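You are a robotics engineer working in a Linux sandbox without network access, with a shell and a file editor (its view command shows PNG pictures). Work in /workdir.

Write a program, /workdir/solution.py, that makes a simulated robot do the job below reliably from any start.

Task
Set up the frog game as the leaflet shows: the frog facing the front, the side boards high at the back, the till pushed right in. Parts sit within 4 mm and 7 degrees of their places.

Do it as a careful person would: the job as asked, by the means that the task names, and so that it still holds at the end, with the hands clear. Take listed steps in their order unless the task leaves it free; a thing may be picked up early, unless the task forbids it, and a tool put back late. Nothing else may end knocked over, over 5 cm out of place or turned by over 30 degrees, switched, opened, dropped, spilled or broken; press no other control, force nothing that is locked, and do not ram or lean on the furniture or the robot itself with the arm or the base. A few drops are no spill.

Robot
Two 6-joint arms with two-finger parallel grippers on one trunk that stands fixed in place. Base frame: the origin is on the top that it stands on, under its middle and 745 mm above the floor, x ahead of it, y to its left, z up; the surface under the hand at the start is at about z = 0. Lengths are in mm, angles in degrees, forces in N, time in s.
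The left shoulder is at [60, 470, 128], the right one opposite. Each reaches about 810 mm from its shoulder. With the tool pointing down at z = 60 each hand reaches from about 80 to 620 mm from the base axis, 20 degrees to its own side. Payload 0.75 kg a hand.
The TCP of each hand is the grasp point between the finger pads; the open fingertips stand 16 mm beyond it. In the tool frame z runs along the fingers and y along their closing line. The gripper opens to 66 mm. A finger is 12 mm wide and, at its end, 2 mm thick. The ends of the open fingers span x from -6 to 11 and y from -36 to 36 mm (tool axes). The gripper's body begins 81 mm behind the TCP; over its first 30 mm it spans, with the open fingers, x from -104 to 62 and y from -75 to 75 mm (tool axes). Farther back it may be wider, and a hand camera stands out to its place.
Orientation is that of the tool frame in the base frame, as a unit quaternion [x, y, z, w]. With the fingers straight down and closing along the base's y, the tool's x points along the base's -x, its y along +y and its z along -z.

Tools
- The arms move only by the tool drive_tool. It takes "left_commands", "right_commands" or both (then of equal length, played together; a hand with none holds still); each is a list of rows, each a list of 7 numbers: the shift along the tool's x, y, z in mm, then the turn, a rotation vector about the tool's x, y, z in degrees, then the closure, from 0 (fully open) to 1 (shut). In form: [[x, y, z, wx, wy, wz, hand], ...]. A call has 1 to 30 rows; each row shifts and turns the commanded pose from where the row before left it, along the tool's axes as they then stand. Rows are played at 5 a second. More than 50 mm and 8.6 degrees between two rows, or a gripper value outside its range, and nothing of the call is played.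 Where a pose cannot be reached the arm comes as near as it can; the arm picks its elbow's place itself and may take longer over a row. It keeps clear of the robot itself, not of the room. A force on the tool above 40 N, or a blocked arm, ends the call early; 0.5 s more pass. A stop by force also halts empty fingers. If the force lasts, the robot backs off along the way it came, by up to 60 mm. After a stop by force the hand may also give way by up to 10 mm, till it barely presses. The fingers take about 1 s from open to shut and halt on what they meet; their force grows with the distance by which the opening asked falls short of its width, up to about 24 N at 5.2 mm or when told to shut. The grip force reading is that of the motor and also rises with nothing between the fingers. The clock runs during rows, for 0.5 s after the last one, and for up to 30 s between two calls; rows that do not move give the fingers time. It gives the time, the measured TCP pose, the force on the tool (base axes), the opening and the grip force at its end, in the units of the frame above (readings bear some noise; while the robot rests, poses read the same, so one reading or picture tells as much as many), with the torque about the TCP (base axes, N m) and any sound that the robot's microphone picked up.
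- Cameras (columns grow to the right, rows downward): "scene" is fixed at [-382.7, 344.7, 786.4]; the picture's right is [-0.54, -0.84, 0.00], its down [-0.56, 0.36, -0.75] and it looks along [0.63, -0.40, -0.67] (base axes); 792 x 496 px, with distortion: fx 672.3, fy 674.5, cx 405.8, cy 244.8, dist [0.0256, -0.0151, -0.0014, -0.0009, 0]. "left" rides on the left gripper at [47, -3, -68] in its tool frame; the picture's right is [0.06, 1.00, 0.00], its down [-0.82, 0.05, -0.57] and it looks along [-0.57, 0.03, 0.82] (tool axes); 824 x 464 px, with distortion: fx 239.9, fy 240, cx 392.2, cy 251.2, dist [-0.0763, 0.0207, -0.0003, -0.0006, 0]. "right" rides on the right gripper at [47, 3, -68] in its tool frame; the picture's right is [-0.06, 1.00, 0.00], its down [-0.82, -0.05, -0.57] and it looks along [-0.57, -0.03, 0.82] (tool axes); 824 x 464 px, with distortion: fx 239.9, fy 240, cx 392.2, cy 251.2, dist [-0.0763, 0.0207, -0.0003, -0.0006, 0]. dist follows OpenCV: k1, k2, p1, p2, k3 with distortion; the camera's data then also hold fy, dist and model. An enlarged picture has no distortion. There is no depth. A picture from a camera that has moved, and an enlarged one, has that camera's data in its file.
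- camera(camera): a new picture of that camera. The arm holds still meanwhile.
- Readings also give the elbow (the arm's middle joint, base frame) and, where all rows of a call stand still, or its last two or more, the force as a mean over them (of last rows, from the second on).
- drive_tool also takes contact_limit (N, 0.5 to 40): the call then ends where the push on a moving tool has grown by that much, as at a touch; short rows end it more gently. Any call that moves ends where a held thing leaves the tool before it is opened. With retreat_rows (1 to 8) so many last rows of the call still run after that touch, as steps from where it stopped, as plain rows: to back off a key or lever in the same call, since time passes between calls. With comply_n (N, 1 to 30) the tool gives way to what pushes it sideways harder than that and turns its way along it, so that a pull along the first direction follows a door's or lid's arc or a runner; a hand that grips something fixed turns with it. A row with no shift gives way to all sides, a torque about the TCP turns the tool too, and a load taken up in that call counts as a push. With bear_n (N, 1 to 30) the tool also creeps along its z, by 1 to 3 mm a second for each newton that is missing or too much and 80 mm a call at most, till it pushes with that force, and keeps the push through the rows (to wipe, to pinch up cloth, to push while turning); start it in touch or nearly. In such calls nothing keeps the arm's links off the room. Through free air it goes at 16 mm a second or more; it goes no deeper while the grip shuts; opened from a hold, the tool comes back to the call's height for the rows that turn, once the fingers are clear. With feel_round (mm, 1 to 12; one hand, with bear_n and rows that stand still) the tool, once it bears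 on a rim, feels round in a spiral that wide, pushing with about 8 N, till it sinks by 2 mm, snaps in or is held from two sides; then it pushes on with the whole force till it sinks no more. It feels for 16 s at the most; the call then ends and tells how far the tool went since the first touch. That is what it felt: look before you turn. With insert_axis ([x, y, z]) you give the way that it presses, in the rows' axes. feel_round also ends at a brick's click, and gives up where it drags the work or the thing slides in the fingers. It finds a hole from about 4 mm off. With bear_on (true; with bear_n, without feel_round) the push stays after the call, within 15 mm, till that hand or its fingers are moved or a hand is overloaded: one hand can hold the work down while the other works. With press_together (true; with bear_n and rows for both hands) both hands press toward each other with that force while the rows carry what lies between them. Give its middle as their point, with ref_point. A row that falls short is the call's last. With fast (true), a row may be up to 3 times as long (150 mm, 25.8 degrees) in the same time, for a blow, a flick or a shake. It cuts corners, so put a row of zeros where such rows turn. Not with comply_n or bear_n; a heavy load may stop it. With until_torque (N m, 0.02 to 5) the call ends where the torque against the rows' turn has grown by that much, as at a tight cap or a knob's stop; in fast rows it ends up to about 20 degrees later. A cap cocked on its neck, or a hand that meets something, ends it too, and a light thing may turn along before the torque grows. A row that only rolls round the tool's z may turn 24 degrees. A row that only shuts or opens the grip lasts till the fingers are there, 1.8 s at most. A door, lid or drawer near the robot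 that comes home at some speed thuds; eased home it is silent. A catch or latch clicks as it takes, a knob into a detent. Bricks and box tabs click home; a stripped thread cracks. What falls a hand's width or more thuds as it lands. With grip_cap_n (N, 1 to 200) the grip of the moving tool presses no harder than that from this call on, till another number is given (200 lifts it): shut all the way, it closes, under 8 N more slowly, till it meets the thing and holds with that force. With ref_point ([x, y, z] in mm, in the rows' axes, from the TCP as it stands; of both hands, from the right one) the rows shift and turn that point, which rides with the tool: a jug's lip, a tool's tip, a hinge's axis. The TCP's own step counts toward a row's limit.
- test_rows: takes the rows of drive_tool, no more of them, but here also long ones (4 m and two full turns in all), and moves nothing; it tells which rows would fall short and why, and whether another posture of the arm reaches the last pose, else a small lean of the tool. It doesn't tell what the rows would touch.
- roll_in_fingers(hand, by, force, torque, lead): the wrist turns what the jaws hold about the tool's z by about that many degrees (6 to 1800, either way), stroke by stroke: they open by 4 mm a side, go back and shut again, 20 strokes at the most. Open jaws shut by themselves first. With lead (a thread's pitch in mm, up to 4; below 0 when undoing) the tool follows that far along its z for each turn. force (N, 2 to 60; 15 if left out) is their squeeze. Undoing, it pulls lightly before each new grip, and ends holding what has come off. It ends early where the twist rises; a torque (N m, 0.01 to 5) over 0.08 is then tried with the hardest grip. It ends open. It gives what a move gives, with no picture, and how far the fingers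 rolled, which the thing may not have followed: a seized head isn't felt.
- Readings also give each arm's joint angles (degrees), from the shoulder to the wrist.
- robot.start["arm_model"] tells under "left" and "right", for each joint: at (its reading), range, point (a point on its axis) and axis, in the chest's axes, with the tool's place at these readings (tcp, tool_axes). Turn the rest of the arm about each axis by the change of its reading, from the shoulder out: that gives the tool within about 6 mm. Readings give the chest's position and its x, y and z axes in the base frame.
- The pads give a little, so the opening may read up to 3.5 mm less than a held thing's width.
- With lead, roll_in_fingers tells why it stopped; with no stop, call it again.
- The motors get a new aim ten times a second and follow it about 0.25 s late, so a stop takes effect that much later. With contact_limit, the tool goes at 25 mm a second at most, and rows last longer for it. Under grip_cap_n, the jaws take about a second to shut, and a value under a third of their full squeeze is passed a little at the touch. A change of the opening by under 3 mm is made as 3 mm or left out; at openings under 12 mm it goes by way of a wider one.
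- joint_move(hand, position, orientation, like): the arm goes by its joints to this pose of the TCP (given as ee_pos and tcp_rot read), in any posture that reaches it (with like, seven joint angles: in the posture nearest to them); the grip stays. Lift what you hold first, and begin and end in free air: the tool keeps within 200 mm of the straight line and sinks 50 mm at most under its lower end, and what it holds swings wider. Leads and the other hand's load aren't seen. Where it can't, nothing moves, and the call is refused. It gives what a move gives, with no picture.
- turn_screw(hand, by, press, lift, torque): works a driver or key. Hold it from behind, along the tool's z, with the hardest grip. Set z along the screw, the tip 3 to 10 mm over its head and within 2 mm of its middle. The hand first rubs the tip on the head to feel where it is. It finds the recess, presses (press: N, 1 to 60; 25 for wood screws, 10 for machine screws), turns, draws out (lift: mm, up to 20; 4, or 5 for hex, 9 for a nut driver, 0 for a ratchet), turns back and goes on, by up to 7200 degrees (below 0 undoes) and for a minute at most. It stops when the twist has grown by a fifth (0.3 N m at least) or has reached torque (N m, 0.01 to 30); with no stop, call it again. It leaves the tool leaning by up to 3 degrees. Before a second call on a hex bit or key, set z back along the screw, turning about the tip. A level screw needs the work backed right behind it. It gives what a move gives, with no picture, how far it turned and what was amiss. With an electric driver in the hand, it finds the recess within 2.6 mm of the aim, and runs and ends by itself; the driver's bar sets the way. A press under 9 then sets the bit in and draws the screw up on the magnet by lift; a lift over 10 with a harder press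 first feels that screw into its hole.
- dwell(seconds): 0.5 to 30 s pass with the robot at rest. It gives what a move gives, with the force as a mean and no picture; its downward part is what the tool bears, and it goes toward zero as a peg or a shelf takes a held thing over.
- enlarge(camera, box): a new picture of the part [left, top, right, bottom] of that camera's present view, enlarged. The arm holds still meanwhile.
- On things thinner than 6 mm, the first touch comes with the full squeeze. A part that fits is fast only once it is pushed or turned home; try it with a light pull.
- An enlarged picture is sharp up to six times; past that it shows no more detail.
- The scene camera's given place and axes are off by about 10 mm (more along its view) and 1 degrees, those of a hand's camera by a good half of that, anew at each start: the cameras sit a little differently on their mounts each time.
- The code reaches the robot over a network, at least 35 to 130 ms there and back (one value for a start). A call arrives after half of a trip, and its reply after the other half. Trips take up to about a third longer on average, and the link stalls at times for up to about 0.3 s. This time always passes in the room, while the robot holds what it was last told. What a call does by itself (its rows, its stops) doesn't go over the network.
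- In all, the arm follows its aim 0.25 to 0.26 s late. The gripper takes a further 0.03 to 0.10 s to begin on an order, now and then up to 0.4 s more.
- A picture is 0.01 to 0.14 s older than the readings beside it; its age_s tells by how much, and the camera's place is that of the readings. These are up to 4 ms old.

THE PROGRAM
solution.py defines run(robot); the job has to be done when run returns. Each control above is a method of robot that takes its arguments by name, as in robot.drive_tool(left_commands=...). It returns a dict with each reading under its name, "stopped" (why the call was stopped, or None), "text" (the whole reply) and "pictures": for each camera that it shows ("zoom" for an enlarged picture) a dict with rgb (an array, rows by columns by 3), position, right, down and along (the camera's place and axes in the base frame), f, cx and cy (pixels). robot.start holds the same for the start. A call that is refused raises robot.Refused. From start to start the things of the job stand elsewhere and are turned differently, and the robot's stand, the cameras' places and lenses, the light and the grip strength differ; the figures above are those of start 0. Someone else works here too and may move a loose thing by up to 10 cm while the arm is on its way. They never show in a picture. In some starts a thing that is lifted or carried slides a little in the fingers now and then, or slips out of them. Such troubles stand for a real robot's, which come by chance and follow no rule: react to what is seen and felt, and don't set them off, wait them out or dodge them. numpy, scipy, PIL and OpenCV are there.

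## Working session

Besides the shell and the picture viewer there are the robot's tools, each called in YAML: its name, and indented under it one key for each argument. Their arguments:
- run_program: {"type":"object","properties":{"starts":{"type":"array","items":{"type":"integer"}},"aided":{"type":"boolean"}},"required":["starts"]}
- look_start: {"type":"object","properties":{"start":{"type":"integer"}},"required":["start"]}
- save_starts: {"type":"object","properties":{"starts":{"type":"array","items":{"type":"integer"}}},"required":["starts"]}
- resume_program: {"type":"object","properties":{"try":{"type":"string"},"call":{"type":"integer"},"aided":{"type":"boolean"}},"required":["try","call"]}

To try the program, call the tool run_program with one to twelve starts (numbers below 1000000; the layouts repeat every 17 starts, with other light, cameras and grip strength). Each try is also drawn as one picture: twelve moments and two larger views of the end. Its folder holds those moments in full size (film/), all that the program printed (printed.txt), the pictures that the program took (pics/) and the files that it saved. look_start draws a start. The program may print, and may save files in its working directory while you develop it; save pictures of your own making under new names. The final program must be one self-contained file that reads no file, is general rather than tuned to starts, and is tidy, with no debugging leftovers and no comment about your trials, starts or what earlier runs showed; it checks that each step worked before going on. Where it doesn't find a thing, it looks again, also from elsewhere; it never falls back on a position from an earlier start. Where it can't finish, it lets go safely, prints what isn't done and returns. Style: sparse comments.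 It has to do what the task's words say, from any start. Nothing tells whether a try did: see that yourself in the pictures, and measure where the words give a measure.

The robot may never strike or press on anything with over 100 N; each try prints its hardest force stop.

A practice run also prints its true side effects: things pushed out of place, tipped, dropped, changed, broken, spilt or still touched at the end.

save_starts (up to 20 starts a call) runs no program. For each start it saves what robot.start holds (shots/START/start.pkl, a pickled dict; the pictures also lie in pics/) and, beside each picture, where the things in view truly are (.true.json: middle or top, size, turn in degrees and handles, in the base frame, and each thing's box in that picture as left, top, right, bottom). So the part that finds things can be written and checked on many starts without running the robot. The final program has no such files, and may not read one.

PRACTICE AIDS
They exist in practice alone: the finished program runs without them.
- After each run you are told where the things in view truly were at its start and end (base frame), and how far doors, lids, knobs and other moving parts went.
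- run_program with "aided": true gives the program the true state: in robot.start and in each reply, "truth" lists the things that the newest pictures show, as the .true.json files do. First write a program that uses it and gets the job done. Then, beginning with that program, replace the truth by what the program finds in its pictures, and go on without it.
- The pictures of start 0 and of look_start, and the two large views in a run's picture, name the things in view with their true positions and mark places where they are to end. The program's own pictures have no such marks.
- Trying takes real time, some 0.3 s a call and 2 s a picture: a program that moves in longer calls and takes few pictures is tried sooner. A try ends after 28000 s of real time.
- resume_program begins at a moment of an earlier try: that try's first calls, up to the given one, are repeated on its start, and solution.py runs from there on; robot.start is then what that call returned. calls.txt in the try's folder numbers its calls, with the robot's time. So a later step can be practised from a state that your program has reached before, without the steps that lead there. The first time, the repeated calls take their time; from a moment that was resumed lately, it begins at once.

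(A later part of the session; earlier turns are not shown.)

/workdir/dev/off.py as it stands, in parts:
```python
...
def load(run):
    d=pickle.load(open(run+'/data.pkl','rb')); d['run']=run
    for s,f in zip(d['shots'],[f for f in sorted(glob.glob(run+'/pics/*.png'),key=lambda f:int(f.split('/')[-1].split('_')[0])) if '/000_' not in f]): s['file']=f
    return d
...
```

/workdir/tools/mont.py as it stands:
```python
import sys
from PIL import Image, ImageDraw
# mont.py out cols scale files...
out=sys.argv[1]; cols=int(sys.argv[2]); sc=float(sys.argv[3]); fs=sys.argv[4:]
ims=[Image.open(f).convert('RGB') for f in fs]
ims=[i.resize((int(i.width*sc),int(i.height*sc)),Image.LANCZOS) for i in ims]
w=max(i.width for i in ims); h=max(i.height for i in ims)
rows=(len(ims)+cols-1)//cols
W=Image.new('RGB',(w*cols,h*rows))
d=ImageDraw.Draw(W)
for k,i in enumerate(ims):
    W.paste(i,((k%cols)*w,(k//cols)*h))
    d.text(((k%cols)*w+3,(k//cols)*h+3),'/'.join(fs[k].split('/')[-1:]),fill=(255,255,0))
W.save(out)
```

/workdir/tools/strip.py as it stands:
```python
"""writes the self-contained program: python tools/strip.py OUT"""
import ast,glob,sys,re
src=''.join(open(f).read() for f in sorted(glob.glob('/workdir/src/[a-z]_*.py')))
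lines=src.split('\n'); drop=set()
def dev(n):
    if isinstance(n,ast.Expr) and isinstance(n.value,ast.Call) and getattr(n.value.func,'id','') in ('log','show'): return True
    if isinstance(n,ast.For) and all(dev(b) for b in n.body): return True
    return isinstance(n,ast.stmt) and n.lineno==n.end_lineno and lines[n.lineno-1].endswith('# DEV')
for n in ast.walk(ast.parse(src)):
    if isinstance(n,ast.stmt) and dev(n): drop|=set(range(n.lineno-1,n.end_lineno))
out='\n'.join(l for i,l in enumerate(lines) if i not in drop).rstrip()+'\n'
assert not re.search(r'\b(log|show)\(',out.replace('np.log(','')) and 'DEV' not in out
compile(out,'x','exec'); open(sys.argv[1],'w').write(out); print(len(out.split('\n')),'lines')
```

```bash
cd /workdir && python tools/strip.py solution.py && python tools/lint.py solution.py; wc -l solution.py; awk 'length>120' solution.py; diff dev/bak/final1.py solution.py; cp solution.py dev/bak/final2.py; rm -rf dev/bak/src_final2; cp -r src dev/bak/src_final2; cat tools/check.py
```

```text
1897 lines
never read set()
undefined set()
1896 solution.py
215c215
< TOP = 62.0
---
> TOP, RACK_FLOOR = 62.0, 9.0
931a932,937
> 
>     def rate(guess):
>         for sigma, doubt in ((ON_TABLE, 0), (ANYHOW, 0.3))[:1 + askew]:
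>             met, T = measure(views, model, guess, sigma, (20, 12, 8, 4, 3, 2)[1 - askew:])
>             found.append((np.mean([f.slide(T, 1)[0] for f in finders]) + 2 * met - doubt, T, sigma))
> 
936,938c942,946
<             for sigma, doubt in ((ON_TABLE, 0), (ANYHOW, 0.3))[:1 + askew]:
<                 met, T = measure(views, model, guess, sigma, (20, 12, 8, 4, 3, 2)[1 - askew:])
<                 found.append((np.mean([f.slide(T, 1)[0] for f in finders]) + 2 * met - doubt, T, sigma))
---
>             rate(guess)
>     if found and not askew:
>         T = max(found, key=lambda f: f[0])[1]
>         x, y, _ = apply(T, model.middle)
>         rate(flat(x, y, 180) @ shift(-x, -y) @ T)
1068a1077,1080
>     def in_slot(self, T):
>         """Whether this is a board and, at the pose T, stands in the rack."""
>         return self.model in (BACK, SIDE) and tilt_of(T) < 8 and abs(T[2, 3] - RACK_FLOOR) < 6
> 
1078c1090
<     part = Part(name, model, hand, seat, way, [(-end, 0, 0), (end, 0, 0)], grasps, shift(0, slot, 9), model is BACK)
---
>     part = Part(name, model, hand, seat, way, ends(end), grasps, shift(0, slot, RACK_FLOOR), model is BACK)
1363a1376,1377
>                 if part.in_slot(T):
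>                     T, views = measure(views, model, shift(z=RACK_FLOOR) @ level(T), ON_TABLE)[1], []
1387,1388c1401,1402
<         # Of a bridge on its side little shows but the upper rim.
<         if met < (0.28 if part.model is BRIDGE and tilt_of(T) > 30 else 0.45):
---
>         # Of a bridge on its side, and of a glossy board in the rack, little shows but the upper rim.
>         if met < (0.28 if part.in_slot(T) or part.model is BRIDGE and tilt_of(T) > 30 else 0.45):
"""stdin: start; cabinet; back; side; bridge; side; bridge; frog; wheel; till   (each x y z yaw)"""
import sys,numpy as np
W=dict(back=[(0,100.2,120)],side=[(-131.1,0,100),(131.1,0,100)],bridge=[(-85,-60,81),(85,-60,81)],frog=[(0,32.5,91)],wheel=[(0,-60,86)],till=[(0,-82,31)])
for l in sys.stdin:
    s,*r=l.split(';'); r=[np.array(x.split(),float) for x in r]; c=r[0]; a=np.radians(c[3]); R=np.array([[np.cos(a),np.sin(a)],[-np.sin(a),np.cos(a)]]); out=[]
    for n,p in zip('back side bridge side bridge frog wheel till'.split(),r[1:]):
        q=np.r_[R@(p[:2]-c[:2]),p[2]]; e=min(np.linalg.norm(q-w) for w in W[n])
        per=180 if n in('back','bridge','wheel') else 360; d=(p[3]-c[3]-90*(n in('side','wheel'))+per/2)%per-per/2
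        out.append((e,abs(d),n,q))
    print(s,'worst mm %.1f (%s)'%max((o[0],o[2]) for o in out),'worst deg %.0f'%max(o[1] for o in out),'till y %.1f'%out[-1][3][1])
```

run_program:
  starts: [824,825,826,827,828,829,831,832,833,834,835,836]

```text
start 824: the program ran to its end; ended at 1260 s after 753 calls; force stops 1, the hardest at 50 N; side effects: none; picture: runs/037_start824/film.png
truly, at the start (base frame, mm): frog game cabinet middle [186.0, -78.0, 48.0], turned -92.0 degrees; arched back board middle [229.0, 171.0, 66.0], turned -14.0 degrees; sloping side board middle [248.0, 252.0, 46.0], turned -14.0 degrees; little bridge middle [115.0, -328.0, 19.0], turned -73.0 degrees; sloping side board middle [238.0, 212.0, 46.0], turned -14.0 degrees; little bridge middle [326.0, -455.0, 19.0], turned -90.0 degrees; brass frog middle [422.0, -231.0, 29.0], turned -83.0 degrees; paddle wheel middle [267.0, -502.0, 15.0], turned 5.0 degrees; token till middle [262.0, -310.0, 21.0], turned -80.0 degrees; board rest middle [238.0, 212.0, 12.0], turned -104.0 degrees; game leaflet middle [495.0, -501.0, 133.0], turned -90.0 degrees; brass polish tin middle [515.0, 420.0, 55.0], turned -80.0 degrees
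truly, at the end (base frame, mm): frog game cabinet middle [203.0, -92.0, 48.0], turned -83.0 degrees; arched back board middle [303.0, -80.0, 120.0], turned 97.0 degrees; sloping side board middle [188.0, 38.0, 100.0], turned 7.0 degrees; little bridge middle [154.0, -183.0, 81.0], turned -84.0 degrees; sloping side board middle [218.0, -222.0, 100.0], turned 7.0 degrees; little bridge middle [134.0, -15.0, 81.0], turned -83.0 degrees; brass frog middle [236.0, -88.0, 91.0], turned -84.0 degrees; paddle wheel middle [144.0, -100.0, 86.0], turned 7.0 degrees; token till middle [122.0, -102.0, 31.0], turned -83.0 degrees; board rest middle [238.0, 212.0, 12.0], turned -104.0 degrees; game leaflet middle [495.0, -501.0, 133.0], turned -90.0 degrees; brass polish tin middle [515.0, 420.0, 55.0], turned -80.0 degrees
the right arm was stopped: stopped in row 7 (right hand): the held thing left the tool; the commanded pose is now the measured one
the right arm was stopped: stopped in row 7 (right hand): the held thing left the tool; the commanded pose is now the measured one
the right arm was stopped: stopped in row 7 (right hand): the force on the tool passed its limit at 50 N (the readings are from after the stop); the c
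The frog game is set up.

start 825: the program ran to its end; ended at 1004 s after 647 calls; force stops 0; side effects: none; picture: runs/037_start825/film.png
truly, at the start (base frame, mm): frog game cabinet middle [180.0, -50.0, 48.0], turned -90.0 degrees; arched back board middle [392.0, 219.0, 66.0], turned 36.0 degrees; sloping side board middle [343.0, 287.0, 46.0], turned 36.0 degrees; little bridge middle [304.0, -407.0, 19.0], turned -86.0 degrees; sloping side board middle [368.0, 253.0, 46.0], turned 36.0 degrees; little bridge middle [323.0, -282.0, 19.0], turned -89.0 degrees; brass frog middle [370.0, -155.0, 29.0], turned -77.0 degrees; paddle wheel middle [223.0, -448.0, 15.0], turned 0.0 degrees; token till middle [188.0, -298.0, 21.0], turned -101.0 degrees; board rest middle [368.0, 253.0, 12.0], turned -54.0 degrees; game leaflet middle [530.0, -422.0, 133.0], turned -85.0 degrees
truly, at the end (base frame, mm): frog game cabinet middle [206.0, -69.0, 48.0], turned -77.0 degrees; arched back board middle [303.0, -46.0, 120.0], turned 103.0 degrees; sloping side board middle [178.0, 59.0, 100.0], turned 13.0 degrees; little bridge middle [167.0, -165.0, 81.0], turned -77.0 degrees; sloping side board middle [235.0, -196.0, 100.0], turned 13.0 degrees; little bridge middle [129.0, 1.0, 81.0], turned -77.0 degrees; brass frog middle [238.0, -61.0, 91.0], turned -77.0 degrees; paddle wheel middle [148.0, -83.0, 86.0], turned 13.0 degrees; token till middle [126.0, -88.0, 31.0], turned -77.0 degrees; board rest middle [367.0, 254.0, 12.0], turned -54.0 degrees; game leaflet middle [530.0, -422.0, 133.0], turned -85.0 degrees; brass polish tin middle [565.0, 470.0, 55.0], turned -80.0 degrees
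The frog game is set up.

start 826: the program ran to its end; ended at 1107 s after 698 calls; force stops 0; side effects: none; picture: runs/037_start826/film.png
truly, at the start (base frame, mm): frog game cabinet middle [210.0, -31.0, 48.0], turned -84.0 degrees; arched back board middle [336.0, 212.0, 66.0], turned 35.0 degrees; sloping side board middle [288.0, 281.0, 46.0], turned 35.0 degrees; little bridge middle [293.0, -327.0, 19.0], turned -77.0 degrees; sloping side board middle [312.0, 247.0, 46.0], turned 35.0 degrees; little bridge middle [329.0, -456.0, 19.0], turned -123.0 degrees; brass frog middle [372.0, -300.0, 29.0], turned -79.0 degrees; paddle wheel middle [215.0, -436.0, 15.0], turned 25.0 degrees; token till middle [131.0, -283.0, 21.0], turned -103.0 degrees; board rest middle [312.0, 247.0, 12.0], turned -55.0 degrees; game leaflet middle [533.0, -410.0, 133.0], turned -90.0 degrees
truly, at the end (base frame, mm): frog game cabinet middle [234.0, -45.0, 48.0], turned -72.0 degrees; arched back board middle [329.0, -14.0, 120.0], turned -72.0 degrees; sloping side board middle [195.0, 80.0, 100.0], turned 18.0 degrees; little bridge middle [151.0, 18.0, 81.0], turned -72.0 degrees; sloping side board middle [273.0, -170.0, 100.0], turned 18.0 degrees; little bridge middle [202.0, -143.0, 81.0], turned -73.0 degrees; brass frog middle [265.0, -35.0, 91.0], turned -72.0 degrees; paddle wheel middle [178.0, -65.0, 86.0], turned 18.0 degrees; token till middle [156.0, -70.0, 31.0], turned -72.0 degrees; board rest middle [311.0, 247.0, 12.0], turned -55.0 degrees; game leaflet middle [533.0, -410.0, 133.0], turned -90.0 degrees; brass polish tin middle [565.0, 470.0, 55.0], turned -80.0 degrees
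the left arm was stopped: stopped in row 5 (left hand): the held thing left the tool; the commanded pose is now the measured one
the left arm was stopped: stopped in row 5 (left hand): the held thing left the tool; the commanded pose is now the measured one
The frog game is set up.

start 827: the program ran to its end; ended at 1016 s after 653 calls; force stops 0; side effects: none; picture: runs/037_start827/film.png
truly, at the start (base frame, mm): frog game cabinet middle [234.0, -32.0, 48.0], turned -73.0 degrees; arched back board middle [405.0, 237.0, 66.0], turned -8.0 degrees; sloping side board middle [417.0, 320.0, 46.0], turned -8.0 degrees; little bridge middle [352.0, -303.0, 19.0], turned -84.0 degrees; sloping side board middle [411.0, 279.0, 46.0], turned -8.0 degrees; little bridge middle [413.0, -412.0, 19.0], turned -63.0 degrees; brass frog middle [423.0, -252.0, 29.0], turned -74.0 degrees; paddle wheel middle [291.0, -461.0, 15.0], turned 23.0 degrees; token till middle [230.0, -316.0, 21.0], turned -95.0 degrees; board rest middle [411.0, 279.0, 12.0], turned -98.0 degrees; game leaflet middle [589.0, -456.0, 133.0], turned -91.0 degrees
truly, at the end (base frame, mm): frog game cabinet middle [313.0, 15.0, 48.0], turned -74.0 degrees; arched back board middle [409.0, 42.0, 120.0], turned 106.0 degrees; sloping side board middle [277.0, 141.0, 100.0], turned 16.0 degrees; little bridge middle [232.0, 81.0, 81.0], turned -74.0 degrees; sloping side board middle [350.0, -111.0, 100.0], turned 16.0 degrees; little bridge middle [279.0, -83.0, 81.0], turned 106.0 degrees; brass frog middle [345.0, 24.0, 91.0], turned -74.0 degrees; paddle wheel middle [255.0, 0.0, 86.0], turned 16.0 degrees; token till middle [234.0, -9.0, 31.0], turned -74.0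 degrees; board rest middle [411.0, 280.0, 12.0], turned -98.0 degrees; game leaflet middle [589.0, -456.0, 133.0], turned -91.0 degrees; brass polish tin middle [615.0, 470.0, 55.0], turned -80.0 degrees
the right camera could not be calibrated
The frog game is set up.

start 828: the program ran to its end; ended at 969 s after 615 calls; force stops 0; side effects: none; picture: runs/037_start828/film.png
truly, at the start (base frame, mm): frog game cabinet middle [201.0, -8.0, 48.0], turned -77.0 degrees; arched back board middle [273.0, 249.0, 66.0], turned 21.0 degrees; sloping side board middle [243.0, 327.0, 46.0], turned 21.0 degrees; little bridge middle [292.0, -424.0, 19.0], turned -77.0 degrees; sloping side board middle [258.0, 288.0, 46.0], turned 21.0 degrees; little bridge middle [387.0, -322.0, 19.0], turned -69.0 degrees; brass frog middle [344.0, -229.0, 29.0], turned -63.0 degrees; paddle wheel middle [240.0, -454.0, 15.0], turned -3.0 degrees; token till middle [214.0, -258.0, 21.0], turned -95.0 degrees; board rest middle [258.0, 288.0, 12.0], turned -69.0 degrees; game leaflet middle [536.0, -386.0, 133.0], turned -92.0 degrees; brass polish tin middle [565.0, 470.0, 55.0], turned -80.0 degrees
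truly, at the end (base frame, mm): frog game cabinet middle [229.0, -20.0, 48.0], turned -64.0 degrees; arched back board middle [319.0, 24.0, 120.0], turned 116.0 degrees; sloping side board middle [173.0, 98.0, 100.0], turned 26.0 degrees; little bridge middle [212.0, -122.0, 81.0], turned 115.0 degrees; sloping side board middle [286.0, -138.0, 100.0], turned 26.0 degrees; little bridge middle [138.0, 30.0, 81.0], turned 116.0 degrees; brass frog middle [259.0, -6.0, 91.0], turned -64.0 degrees; paddle wheel middle [176.0, -48.0, 86.0], turned 26.0 degrees; token till middle [155.0, -56.0, 31.0], turned -64.0 degrees; board rest middle [257.0, 289.0, 12.0], turned -69.0 degrees; game leaflet middle [536.0, -386.0, 133.0], turned -92.0 degrees; brass polish tin middle [565.0, 470.0, 55.0], turned -80.0 degrees
The frog game is set up.

start 829: the program ran to its end; ended at 1011 s after 653 calls; force stops 0; side effects: none; picture: runs/037_start829/film.png
truly, at the start (base frame, mm): frog game cabinet middle [200.0, -7.0, 48.0], turned -87.0 degrees; arched back board middle [257.0, 225.0, 66.0], turned 26.0 degrees; sloping side board middle [221.0, 300.0, 46.0], turned 26.0 degrees; little bridge middle [198.0, -278.0, 19.0], turned -103.0 degrees; sloping side board middle [239.0, 263.0, 46.0], turned 26.0 degrees; little bridge middle [323.0, -460.0, 19.0], turned -98.0 degrees; brass frog middle [337.0, -277.0, 29.0], turned -113.0 degrees; paddle wheel middle [201.0, -438.0, 15.0], turned 27.0 degrees; token till middle [84.0, -295.0, 21.0], turned -115.0 degrees; board rest middle [239.0, 263.0, 12.0], turned -64.0 degrees; game leaflet middle [519.0, -440.0, 133.0], turned -89.0 degrees
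truly, at the end (base frame, mm): frog game cabinet middle [221.0, -25.0, 48.0], turned -76.0 degrees; arched back board middle [318.0, 0.0, 120.0], turned 104.0 degrees; sloping side board middle [191.0, 103.0, 100.0], turned 14.0 degrees; little bridge middle [183.0, -121.0, 81.0], turned -76.0 degrees; sloping side board middle [252.0, -152.0, 100.0], turned 14.0 degrees; little bridge middle [143.0, 44.0, 81.0], turned -76.0 degrees; brass frog middle [253.0, -17.0, 91.0], turned -76.0 degrees; paddle wheel middle [164.0, -41.0, 86.0], turned 14.0 degrees; token till middle [141.0, -44.0, 31.0], turned -77.0 degrees; board rest middle [239.0, 264.0, 12.0], turned -65.0 degrees; game leaflet middle [519.0, -440.0, 133.0], turned -89.0 degrees; brass polish tin middle [565.0, 470.0, 55.0], turned -80.0 degrees
The frog game is set up.

start 831: the program ran to its end; ended at 1015 s after 665 calls; force stops 0; side effects: none; picture: runs/037_start831/film.png
truly, at the start (base frame, mm): frog game cabinet middle [221.0, -15.0, 48.0], turned -78.0 degrees; arched back board middle [398.0, 210.0, 66.0], turned -10.0 degrees; sloping side board middle [412.0, 293.0, 46.0], turned -10.0 degrees; little bridge middle [364.0, -390.0, 19.0], turned -92.0 degrees; sloping side board middle [405.0, 252.0, 46.0], turned -10.0 degrees; little bridge middle [414.0, -350.0, 19.0], turned -117.0 degrees; brass frog middle [411.0, -238.0, 29.0], turned -67.0 degrees; paddle wheel middle [296.0, -460.0, 15.0], turned 10.0 degrees; token till middle [241.0, -300.0, 21.0], turned -116.0 degrees; board rest middle [405.0, 252.0, 12.0], turned -100.0 degrees; game leaflet middle [578.0, -434.0, 133.0], turned -93.0 degrees
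truly, at the end (base frame, mm): frog game cabinet middle [244.0, -24.0, 48.0], turned -67.0 degrees; arched back board middle [337.0, 15.0, 120.0], turned 113.0 degrees; sloping side board middle [195.0, 96.0, 100.0], turned 23.0 degrees; little bridge middle [157.0, 31.0, 81.0], turned -67.0 degrees; sloping side board middle [295.0, -145.0, 100.0], turned 23.0 degrees; little bridge middle [222.0, -126.0, 81.0], turned -67.0 degrees; brass frog middle [275.0, -12.0, 91.0], turned -68.0 degrees; paddle wheel middle [190.0, -49.0, 86.0], turned 23.0 degrees; token till middle [169.0, -57.0, 31.0], turned -67.0 degrees; board rest middle [405.0, 252.0, 12.0], turned -100.0 degrees; game leaflet middle [578.0, -434.0, 133.0], turned -93.0 degrees; brass polish tin middle [615.0, 470.0, 55.0], turned -80.0 degrees
the frog is not where it was
The frog game is set up.

start 832: the program ran to its end; ended at 985 s after 628 calls; force stops 0; side effects: none; picture: runs/037_start832/film.png
truly, at the start (base frame, mm): frog game cabinet middle [201.0, -62.0, 48.0], turned -87.0 degrees; arched back board middle [356.0, 202.0, 66.0], turned 8.0 degrees; sloping side board middle [345.0, 285.0, 46.0], turned 8.0 degrees; little bridge middle [402.0, -327.0, 19.0], turned -94.0 degrees; sloping side board middle [350.0, 244.0, 46.0], turned 8.0 degrees; little bridge middle [302.0, -317.0, 19.0], turned -104.0 degrees; brass frog middle [384.0, -237.0, 29.0], turned -85.0 degrees; paddle wheel middle [250.0, -445.0, 15.0], turned 33.0 degrees; token till middle [180.0, -308.0, 21.0], turned -73.0 degrees; board rest middle [350.0, 244.0, 12.0], turned -82.0 degrees; game leaflet middle [543.0, -454.0, 133.0], turned -88.0 degrees
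truly, at the end (base frame, mm): frog game cabinet middle [216.0, -71.0, 48.0], turned -80.0 degrees; arched back board middle [314.0, -55.0, 120.0], turned 100.0 degrees; sloping side board middle [194.0, 58.0, 100.0], turned 10.0 degrees; little bridge middle [172.0, -165.0, 81.0], turned -80.0 degrees; sloping side board middle [239.0, -200.0, 100.0], turned 10.0 degrees; little bridge middle [143.0, 2.0, 81.0], turned -80.0 degrees; brass frog middle [248.0, -65.0, 91.0], turned -79.0 degrees; paddle wheel middle [157.0, -81.0, 86.0], turned 10.0 degrees; token till middle [135.0, -86.0, 31.0], turned -80.0 degrees; board rest middle [350.0, 244.0, 12.0], turned -82.0 degrees; game leaflet middle [543.0, -454.0, 133.0], turned -88.0 degrees; brass polish tin middle [565.0, 470.0, 55.0], turned -80.0 degrees
The frog game is set up.

start 833: the program ran to its end; ended at 1059 s after 657 calls; force stops 0; side effects: none; picture: runs/037_start833/film.png
truly, at the start (base frame, mm): frog game cabinet middle [198.0, -11.0, 48.0], turned -83.0 degrees; arched back board middle [277.0, 202.0, 66.0], turned 3.0 degrees; sloping side board middle [273.0, 286.0, 46.0], turned 3.0 degrees; little bridge middle [305.0, -323.0, 19.0], turned -124.0 degrees; sloping side board middle [275.0, 244.0, 46.0], turned 3.0 degrees; little bridge middle [325.0, -454.0, 19.0], turned -64.0 degrees; brass frog middle [340.0, -219.0, 29.0], turned -60.0 degrees; paddle wheel middle [270.0, -449.0, 15.0], turned -2.0 degrees; token till middle [80.0, -266.0, 21.0], turned -128.0 degrees; board rest middle [275.0, 244.0, 12.0], turned -87.0 degrees; game leaflet middle [518.0, -433.0, 133.0], turned -86.0 degrees
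truly, at the end (base frame, mm): frog game cabinet middle [231.0, -28.0, 48.0], turned -69.0 degrees; arched back board middle [324.0, 10.0, 120.0], turned 112.0 degrees; sloping side board middle [184.0, 94.0, 100.0], turned 21.0 degrees; little bridge middle [145.0, 29.0, 81.0], turned -69.0 degrees; sloping side board middle [279.0, -150.0, 100.0], turned 22.0 degrees; little bridge middle [207.0, -128.0, 81.0], turned 111.0 degrees; brass frog middle [262.0, -16.0, 91.0], turned -68.0 degrees; paddle wheel middle [176.0, -51.0, 86.0], turned 21.0 degrees; token till middle [155.0, -59.0, 31.0], turned -69.0 degrees; board rest middle [274.0, 245.0, 12.0], turned -87.0 degrees; game leaflet middle [518.0, -433.0, 133.0], turned -86.0 degrees; brass polish tin middle [565.0, 470.0, 55.0], turned -80.0 degrees
the right arm does not reach
The frog game is set up.

start 834: the program ran to its end; ended at 1021 s after 674 calls; force stops 0; side effects: none; picture: runs/037_start834/film.png
truly, at the start (base frame, mm): frog game cabinet middle [233.0, 6.0, 48.0], turned -76.0 degrees; arched back board middle [345.0, 224.0, 66.0], turned -14.0 degrees; sloping side board middle [365.0, 306.0, 46.0], turned -14.0 degrees; little bridge middle [271.0, -423.0, 19.0], turned -75.0 degrees; sloping side board middle [355.0, 265.0, 46.0], turned -14.0 degrees; little bridge middle [394.0, -361.0, 19.0], turned -111.0 degrees; brass frog middle [334.0, -228.0, 29.0], turned -73.0 degrees; paddle wheel middle [330.0, -331.0, 15.0], turned -22.0 degrees; token till middle [192.0, -299.0, 21.0], turned -82.0 degrees; board rest middle [355.0, 265.0, 12.0], turned -104.0 degrees; game leaflet middle [547.0, -436.0, 133.0], turned -89.0 degrees; brass polish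 tin middle [565.0, 470.0, 55.0], turned -80.0 degrees
truly, at the end (base frame, mm): frog game cabinet middle [256.0, -5.0, 48.0], turned -66.0 degrees; arched back board middle [347.0, 37.0, 120.0], turned 114.0 degrees; sloping side board middle [203.0, 115.0, 100.0], turned 24.0 degrees; little bridge middle [167.0, 48.0, 81.0], turned 114.0 degrees; sloping side board middle [310.0, -124.0, 100.0], turned 24.0 degrees; little bridge middle [237.0, -106.0, 81.0], turned -66.0 degrees; brass frog middle [286.0, 8.0, 91.0], turned -65.0 degrees; paddle wheel middle [203.0, -31.0, 86.0], turned 24.0 degrees; token till middle [182.0, -39.0, 31.0], turned -66.0 degrees; board rest middle [355.0, 266.0, 12.0], turned -104.0 degrees; game leaflet middle [547.0, -436.0, 133.0], turned -89.0 degrees; brass polish tin middle [565.0, 470.0, 55.0], turned -80.0 degrees
the right arm was stopped: stopped in row 6 (right hand): the held thing left the tool; the commanded pose is now the measured one
the left arm was stopped: stopped in row 6 (left hand): the held thing left the tool; the commanded pose is now the measured one
The frog game is set up.

start 835: the program ran to its end; ended at 1005 s after 633 calls; force stops 0; side effects: none; picture: runs/037_start835/film.png
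truly, at the start (base frame, mm): frog game cabinet middle [229.0, -12.0, 48.0], turned -71.0 degrees; arched back board middle [342.0, 241.0, 66.0], turned -20.0 degrees; sloping side board middle [370.0, 320.0, 46.0], turned -20.0 degrees; little bridge middle [290.0, -332.0, 19.0], turned -82.0 degrees; sloping side board middle [356.0, 280.0, 46.0], turned -20.0 degrees; little bridge middle [328.0, -440.0, 19.0], turned -87.0 degrees; brass frog middle [363.0, -259.0, 29.0], turned -55.0 degrees; paddle wheel middle [208.0, -468.0, 15.0], turned -14.0 degrees; token till middle [157.0, -292.0, 21.0], turned -77.0 degrees; board rest middle [356.0, 280.0, 12.0], turned -110.0 degrees; game leaflet middle [544.0, -418.0, 133.0], turned -91.0 degrees; brass polish tin middle [565.0, 470.0, 55.0], turned -80.0 degrees
truly, at the end (base frame, mm): frog game cabinet middle [241.0, -16.0, 48.0], turned -66.0 degrees; arched back board middle [332.0, 26.0, 120.0], turned -66.0 degrees; sloping side board middle [188.0, 104.0, 100.0], turned 24.0 degrees; little bridge middle [152.0, 37.0, 81.0], turned -66.0 degrees; sloping side board middle [294.0, -135.0, 100.0], turned 24.0 degrees; little bridge middle [221.0, -117.0, 81.0], turned -66.0 degrees; brass frog middle [271.0, -3.0, 91.0], turned -66.0 degrees; paddle wheel middle [187.0, -40.0, 86.0], turned 24.0 degrees; token till middle [167.0, -50.0, 31.0], turned -66.0 degrees; board rest middle [356.0, 281.0, 12.0], turned -110.0 degrees; game leaflet middle [544.0, -418.0, 133.0], turned -91.0 degrees; brass polish tin middle [565.0, 470.0, 55.0], turned -80.0 degrees
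the right arm was stopped: stopped in row 6 (right hand): the held thing left the tool; the commanded pose is now the measured one
The frog game is set up.

start 836: the program ran to its end; ended at 1047 s after 658 calls; force stops 0; side effects: none; picture: runs/037_start836/film.png
truly, at the start (base frame, mm): frog game cabinet middle [214.0, -15.0, 48.0], turned -100.0 degrees; arched back board middle [155.0, 226.0, 66.0], turned -18.0 degrees; sloping side board middle [181.0, 306.0, 46.0], turned -18.0 degrees; little bridge middle [241.0, -326.0, 19.0], turned -74.0 degrees; sloping side board middle [168.0, 266.0, 46.0], turned -18.0 degrees; little bridge middle [307.0, -379.0, 19.0], turned -118.0 degrees; brass frog middle [323.0, -254.0, 29.0], turned -79.0 degrees; paddle wheel middle [177.0, -261.0, 15.0], turned -12.0 degrees; token till middle [46.0, -265.0, 21.0], turned -118.0 degrees; board rest middle [168.0, 266.0, 12.0], turned -108.0 degrees; game leaflet middle [483.0, -415.0, 133.0], turned -91.0 degrees
truly, at the end (base frame, mm): frog game cabinet middle [232.0, -35.0, 48.0], turned -89.0 degrees; arched back board middle [331.0, -33.0, 120.0], turned 91.0 degrees; sloping side board middle [231.0, 97.0, 100.0], turned 0.0 degrees; little bridge middle [172.0, -120.0, 81.0], turned -89.0 degrees; sloping side board middle [232.0, -165.0, 100.0], turned 1.0 degrees; little bridge middle [171.0, 50.0, 81.0], turned -90.0 degrees; brass frog middle [264.0, -34.0, 91.0], turned -89.0 degrees; paddle wheel middle [171.0, -37.0, 86.0], turned 0.0 degrees; token till middle [147.0, -35.0, 31.0], turned -90.0 degrees; board rest middle [168.0, 267.0, 12.0], turned -108.0 degrees; game leaflet middle [483.0, -415.0, 133.0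], turned -91.0 degrees
The frog game is set up.
```

```bash
cd /workdir && cmp solution.py dev/bak/final2.py && echo same; python tools/check.py <<'E'
824;203 -92 48 -83;303 -80 120 97;188 38 100 7;154 -183 81 -84;218 -222 100 7;134 -15 81 -83;236 -88 91 -84;144 -100 86 7;122 -102 31 -83
825;206 -69 48 -77;303 -46 120 103;178 59 100 13;167 -165 81 -77;235 -196 100 13;129 1 81 -77;238 -61 91 -77;148 -83 86 13;126 -88 31 -77
826;234 -45 48 -72;329 -14 120 -72;195 80 100 18;151 18 81 -72;273 -170 100 18;202 -143 81 -73;265 -35 91 -72;178 -65 86 18;156 -70 31 -72
827;313 15 48 -74;409 42 120 106;277 141 100 16;232 81 81 -74;350 -111 100 16;279 -83 81 106;345 24 91 -74;255 0 86 16;234 -9 31 -74
828;229 -20 48 -64;319 24 120 116;173 98 100 26;212 -122 81 115;286 -138 100 26;138 30 81 116;259 -6 91 -64;176 -48 86 26;155 -56 31 -64
829;221 -25 48 -76;318 0 120 104;191 103 100 14;183 -121 81 -76;252 -152 100 14;143 44 81 -76;253 -17 91 -76;164 -41 86 14;141 -44 31 -77
831;244 -24 48 -67;337 15 120 113;195 96 100 23;157 31 81 -67;295 -145 100 23;222 -126 81 -67;275 -12 91 -68;190 -49 86 23;169 -57 31 -67
832;216 -71 48 -80;314 -55 120 100;194 58 100 10;172 -165 81 -80;239 -200 100 10;143 2 81 -80;248 -65 91 -79;157 -81 86 10;135 -86 31 -80
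833;231 -28 48 -69;324 10 120 112;184 94 100 21;145 29 81 -69;279 -150 100 22;207 -128 81 111;262 -16 91 -68;176 -51 86 21;155 -59 31 -69
834;256 -5 48 -66;347 37 120 114;203 115 100 24;167 48 81 114;310 -124 100 24;237 -106 81 -66;286 8 91 -65;203 -31 86 24;182 -39 31 -66
835;241 -16 48 -66;332 26 120 -66;188 104 100 24;152 37 81 -66;294 -135 100 24;221 -117 81 -66;271 -3 91 -66;187 -40 86 24;167 -50 31 -66
836;232 -35 48 -89;331 -33 120 91;231 97 100 0;172 -120 81 -89;232 -165 100 1;171 50 81 -90;264 -34 91 -89;171 -37 86 0;147 -35 31 -90
E
sed -n 66,140p src/f_calibrate.py; head -60 runs/037_start827/calls.txt | tr '\n' ';'; ls runs/037_start827/pics | grep png | head -40 | tr '\n' ' '
```

```text
same
824 worst mm 1.0 (side) worst deg 1 till y -81.6
825 worst mm 1.5 (side) worst deg 0 till y -82.2
826 worst mm 1.8 (bridge) worst deg 1 till y -81.9
827 worst mm 1.6 (wheel) worst deg 0 till y -82.6
828 worst mm 1.9 (wheel) worst deg 1 till y -82.3
829 worst mm 1.9 (wheel) worst deg 1 till y -82.2
831 worst mm 2.3 (side) worst deg 1 till y -81.9
832 worst mm 1.6 (back) worst deg 1 till y -82.4
833 worst mm 2.2 (back) worst deg 1 till y -82.1
834 worst mm 2.4 (wheel) worst deg 1 till y -81.4
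835 worst mm 1.4 (back) worst deg 0 till y -81.4
836 worst mm 3.3 (till) worst deg 1 till y -85.0
def calibrate_mount(arm):
    """Finds where the camera really sits, from the fingers in its pictures."""
    views = []
    for yaw, enough in ((0, 0.75), (60, 0.65), (-60, 0.5)):
        arm.go(arm.berth @ turn(z=yaw))
        for opening in (10, 30, OPEN):
            arm.grip(opening)
            view = arm.look()
            view.chain, view.things = [arm.mount], [(finger_model(arm.width), [], True)]
            views.append(view)
            starts = [shift(*d) @ arm.mount.T for d in star(8, 8, 8)]
            share = best_fit(views, arm.mount, starts, (30, 20, 12, 8, 5, 3, 2))
        log("mount", arm.hand, share, arm.mount.T[:3, 3])
        if share > enough:
            return
    raise Trouble(f"the {arm.hand} camera does not show its fingers")


def find_cabinet(arm):
    for target in ((210, 0), (280, 40 * arm.side), (180, 120 * arm.side), (330, 150 * arm.side)):
        arm.go(arm.gaze(np.r_[target, TOP], 300, 120, 10))
        view = arm.look()
        guesses = [T for _, T in Finder(view, CABINET).guesses([np.eye(4)], range(0, 360, 15), seeds=1)[:6]]
        cabinet = Frame(np.eye(4), (30, 4))
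        view.add(CABINET, [cabinet])
        guesses += [T @ turn(z=180) for T in guesses]
        if guesses and best_fit([view], cabinet, guesses, (25, 15, 10, 6, 3, 2)) > 0.55:
            return cabinet.T
    raise Trouble("the cabinet was not found")


def calibrate(arms):
    """Finds the joints' offsets from many views of the cabinet. Returns the cabinet's pose."""
    cabinet, views = None, []
    for arm in arms:
        arm.anchor()
        calibrate_mount(arm)
    for arm in arms:
        if cabinet is None:
            T = find_cabinet(arm)
            cabinet = Frame(flat(*T[:2, 3], yaw_of(T)), (1e3, 1e3, 0.3, 0.05, 0.05, 1e3))
        own = []
        for distance, yaw, lean, opening in ((280, 120, 10, 66), (190, 70, 10, 20), (200, 0, -10, 66),
                                            (260, -30, -35, 10), (200, -80, 0, 66), (190, 150, -10, 40)):
            goal = arm.gaze(apply(cabinet.T, (0, 0, TOP)), distance, yaw, lean)
            if arm.solve(goal) is None:
                continue
            arm.opening = opening
            arm.go(goal)
            arm.grip(opening)
            view = arm.look()
            slack = Frame(np.eye(4), (30, 4))
            tool = arm.chain() + [slack]
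            view.chain = [Frame(arm.T), slack, Frame(arm.mount.T)]
            view.things = [(view.things[0][0], view.chain[:2], False), (CABINET, [Frame(cabinet.T)], True)]
            starts = [shift(*d) for d in ((0, 0, 0), (20, 0, 0), (-20, 0, 0), (0, 20, 0), (0, -20, 0))]
            share = best_fit([view], slack, starts, (25, 15, 10, 6, 3, 2))
            if share > 0.55:
                slack.prior, slack.sigma = np.eye(4), np.repeat((0.3, 0.08), 3)
                view.chain = tool + [arm.mount]
                view.things = [(view.things[0][0], tool, True), (CABINET, [cabinet], True)]
                own.append(view)
                fit(views + own, (3, 2), 200)
                for a in arms:
                    a.adopt_calibration()
        if len(own) < 3:
            raise Trouble(f"the {arm.hand} camera could not be calibrated")
        views += own
        arm.go(arm.berth)
    fit(views, (3, 2, 2))
    for arm in arms:
        arm.adopt_calibration()
        log(arm.hand, arm.offsets)
    log("slack", np.array([to_vec(v.chain[-2].T) for v in views]).std(0))
    return cabinet.T
1 1.0 s joint_move;2 3.4 s drive_tool;3 6.2 s drive_tool;4 7.2 s dwell;5 7.3 s camera;6 9.7 s drive_tool;7 10.8 s dwell;8 10.8 s camera;9 13.7 s drive_tool;10 14.8 s dwell;11 14.9 s camera;12 16.1 s joint_move;13 18.7 s drive_tool;14 21.3 s drive_tool;15 22.4 s dwell;16 22.4 s camera;17 25.7 s drive_tool;18 26.7 s dwell;19 26.8 s camera;20 29.5 s drive_tool;21 30.6 s dwell;22 30.7 s camera;23 35.5 s drive_tool;24 36.6 s dwell;25 36.6 s camera;26 38.7 s drive_tool;27 40.7 s drive_tool;28 41.8 s dwell;29 41.9 s camera;30 45.3 s drive_tool;31 47.3 s drive_tool;32 48.4 s dwell;33 48.4 s camera;34 52.6 s drive_tool;35 54.6 s drive_tool;36 55.7 s dwell;37 55.8 s camera;38 59.8 s drive_tool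;39 61.8 s drive_tool;40 62.8 s dwell;41 62.9 s camera;42 66.5 s drive_tool;43 68.5 s drive_tool;44 69.6 s dwell;45 69.6 s camera;46 76.5 s drive_tool;47 81.4 s drive_tool;48 83.4 s drive_tool;49 84.5 s dwell;50 84.6 s camera;51 86.3 s dwell;52 87.9 s dwell;53 90.1 s drive_tool;54 92.1 s drive_tool;55 92.2 s test_rows;56 97.8 s drive_tool;57 98.8 s joint_move;58 99.8 s drive_tool;59 102.3 s drive_tool;60 103.4 s dwell;000_left.png 000_right.png 000_scene.png 006_right.png 009_right.png 013_right.png 019_left.png 023_left.png 026_left.png 030_right.png 035_right.png 040_right.png 045_right.png 050_right.png 055_right.png 062_right.png 076_right.png 079_right.png 083_right.png 089_left.png 092_left.png 096_left.png 100_right.png 104_right.png 109_right.png 114_right.png 119_right.png 123_right.png 129_right.png 135_left.png 140_left.png 145_left.png 149_left.png 154_left.png 160_left.png 166_right.png 170_right.png 177_left.png 185_right.png 188_right.png 
```

View /workdir/runs/037_start827/film.png

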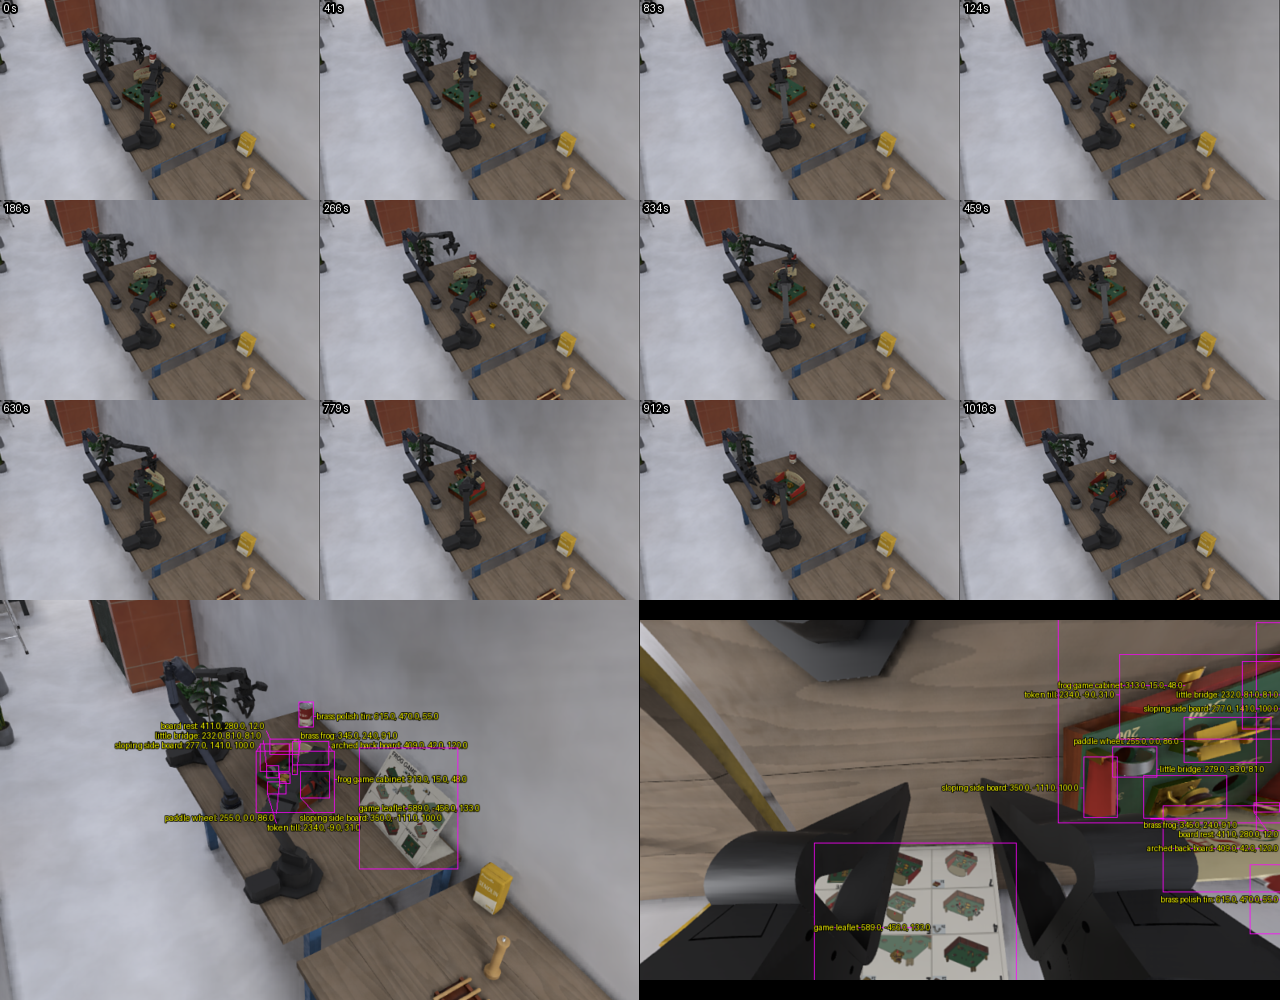

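```bash
cd /workdir && R=runs/037_start827/pics; python tools/mont.py /tmp/m.png 3 0.55 $R/030_right.png $R/035_right.png $R/040_right.png $R/045_right.png $R/050_right.png $R/055_right.png $R/062_right.png $R/100_right.png $R/104_right.png; python - <<'E'
import json
for n in '030 035 040 045 050 055 062 100 104'.split():
    d=json.load(open(f'/workdir/runs/037_start827/pics/{n}_right.json')); print(n,d['position'])
E
tail -75 runs/037_start836/calls.txt | tr '\n' ';'; ls runs/037_start836/pics | grep png | tail -30 | tr '\n' ' '
```

```text
030 [197.9, 16.9, 361.7]
035 [229.0, -6.1, 344.0]
040 [220.0, -28.7, 248.6]
045 [200.7, -105.9, 244.0]
050 [261.3, -226.5, 232.2]
055 [271.3, -56.8, 256.6]
062 [222.0, 47.3, 236.1]
100 [202.1, 18.7, 362.4]
104 [289.8, 10.3, 341.7]
584 952.5 s drive_tool;585 952.8 s test_rows;586 959.5 s drive_tool;587 962.2 s drive_tool;588 962.8 s test_rows;589 966.6 s drive_tool;590 967.8 s dwell;591 967.9 s camera;592 969.0 s dwell;593 969.1 s camera;594 971.7 s drive_tool;595 974.1 s drive_tool;596 976.6 s drive_tool;597 980.4 s drive_tool;598 981.5 s dwell;599 981.6 s camera;600 982.8 s dwell;601 982.9 s camera;602 986.1 s drive_tool;603 987.2 s dwell;604 987.3 s camera;605 988.5 s dwell;606 988.6 s camera;607 992.0 s drive_tool;608 993.1 s dwell;609 993.2 s camera;610 994.4 s dwell;611 994.5 s camera;612 995.9 s drive_tool;613 998.3 s drive_tool;614 1000.7 s drive_tool;615 1001.8 s dwell;616 1002.0 s camera;617 1003.1 s dwell;618 1003.2 s camera;619 1003.7 s test_rows;620 1006.3 s drive_tool;621 1006.5 s test_rows;622 1010.3 s drive_tool;623 1010.9 s test_rows;624 1014.9 s drive_tool;625 1015.4 s test_rows;626 1019.4 s drive_tool;627 1020.5 s dwell;628 1020.7 s camera;629 1021.8 s dwell;630 1021.9 s camera;631 1023.3 s dwell;632 1023.5 s camera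;633 1024.6 s dwell;634 1024.8 s camera;635 1026.1 s dwell;636 1026.2 s camera;637 1027.3 s dwell;638 1027.5 s camera;639 1028.8 s dwell;640 1029.0 s camera;641 1030.1 s dwell;642 1030.2 s camera;643 1031.6 s dwell;644 1031.7 s camera;645 1032.9 s dwell;646 1033.0 s camera;647 1034.3 s dwell;648 1034.5 s camera;649 1035.6 s dwell;650 1035.7 s camera;651 1037.1 s dwell;652 1037.2 s camera;653 1038.4 s dwell;654 1038.5 s camera;655 1039.0 s test_rows;656 1043.1 s drive_tool;657 1043.4 s test_rows;658 1047.2 s drive_tool;614_right.png 616_left.png 619_right.png 621_left.png 634_right.png 636_left.png 645_right.png 647_left.png 654_right.png 656_left.png 659_right.png 661_left.png 664_right.png 666_left.png 671_right.png 673_left.png 683_right.png 685_left.png 687_right.png 689_left.png 691_right.png 693_left.png 695_right.png 697_left.png 699_right.png 702_left.png 704_right.png 706_left.png 708_right.png 710_left.png 
```

View /tmp/m.png

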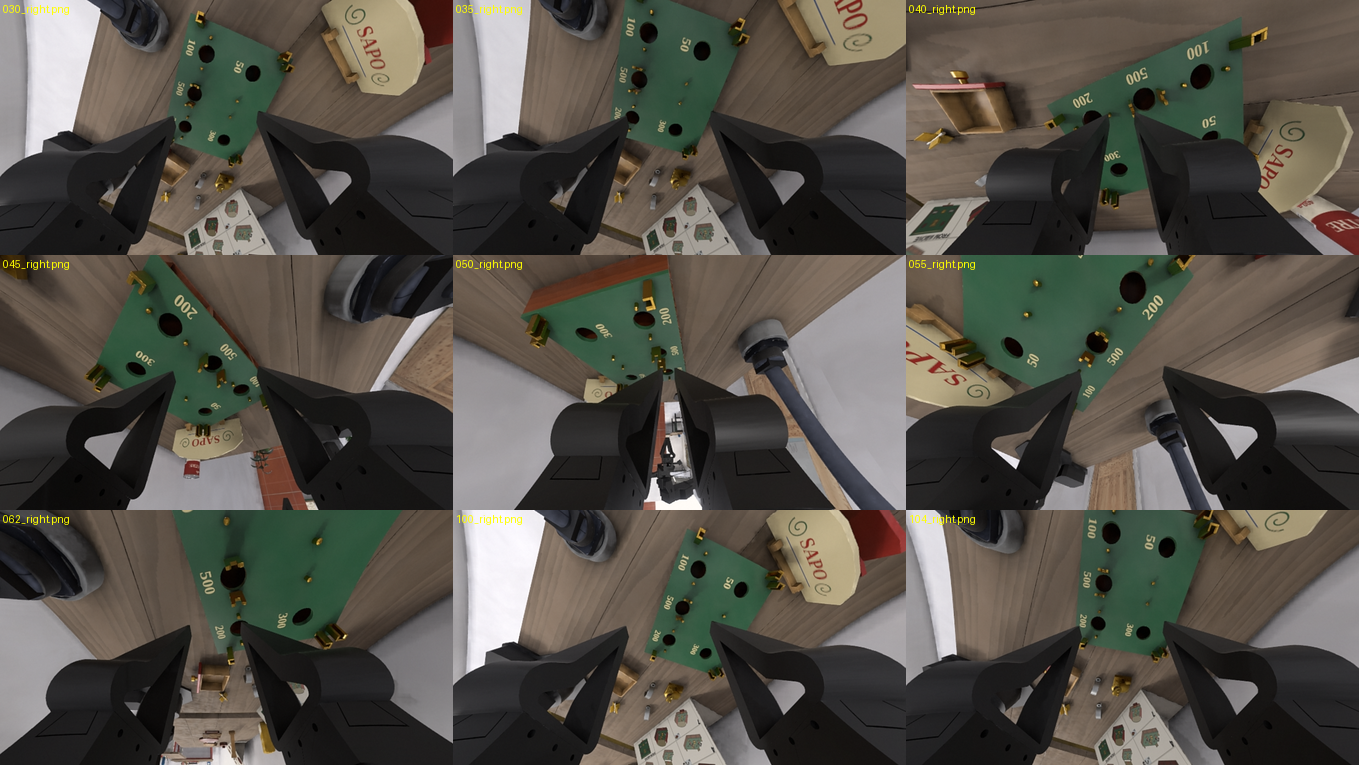

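```bash
cd /workdir && R=runs/037_start836/pics; sed -n 520,586p runs/037_start836/calls.txt | cut -d' ' -f1,2,4 | tr '\n' ';'; ls $R | grep png | tail -44 | head -16 | tr '\n' ' '; python tools/mont.py /tmp/m.png 2 0.85 $R/619_right.png $R/621_left.png $R/634_right.png $R/636_left.png $R/683_right.png $R/685_left.png
```

```text
520 824.2 drive_tool;521 824.5 test_rows;522 831.2 drive_tool;523 836.2 drive_tool;524 837.3 dwell;525 837.4 camera;526 840.3 drive_tool;527 841.4 dwell;528 841.5 camera;529 844.2 drive_tool;530 846.7 drive_tool;531 848.9 drive_tool;532 856.7 test_rows;533 862.3 drive_tool;534 862.6 test_rows;535 869.3 drive_tool;536 875.9 drive_tool;537 877.3 drive_tool;538 878.4 dwell;539 878.5 camera;540 879.7 dwell;541 879.8 camera;542 883.1 drive_tool;543 885.7 drive_tool;544 888.3 drive_tool;545 889.4 dwell;546 889.5 camera;547 890.7 dwell;548 890.8 camera;549 893.4 drive_tool;550 894.5 dwell;551 894.6 camera;552 895.8 dwell;553 895.9 camera;554 898.1 drive_tool;555 899.3 dwell;556 899.4 camera;557 900.5 dwell;558 900.7 camera;559 903.8 drive_tool;560 904.9 dwell;561 905.0 camera;562 906.2 dwell;563 906.3 camera;564 909.8 drive_tool;565 910.9 dwell;566 911.0 camera;567 912.1 dwell;568 912.3 camera;569 915.3 drive_tool;570 917.1 drive_tool;571 917.6 test_rows;572 924.2 drive_tool;573 930.9 drive_tool;574 933.3 drive_tool;575 937.7 drive_tool;576 939.3 drive_tool;577 941.1 drive_tool;578 943.8 drive_tool;579 944.9 dwell;580 945.0 camera;581 946.1 dwell;582 946.2 camera;583 946.9 test_rows;584 952.5 drive_tool;585 952.8 test_rows;586 959.5 drive_tool;560_right.png 562_left.png 567_right.png 569_left.png 577_right.png 580_right.png 591_right.png 593_left.png 599_right.png 601_left.png 604_right.png 606_left.png 609_right.png 611_left.png 614_right.png 616_left.png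 
```

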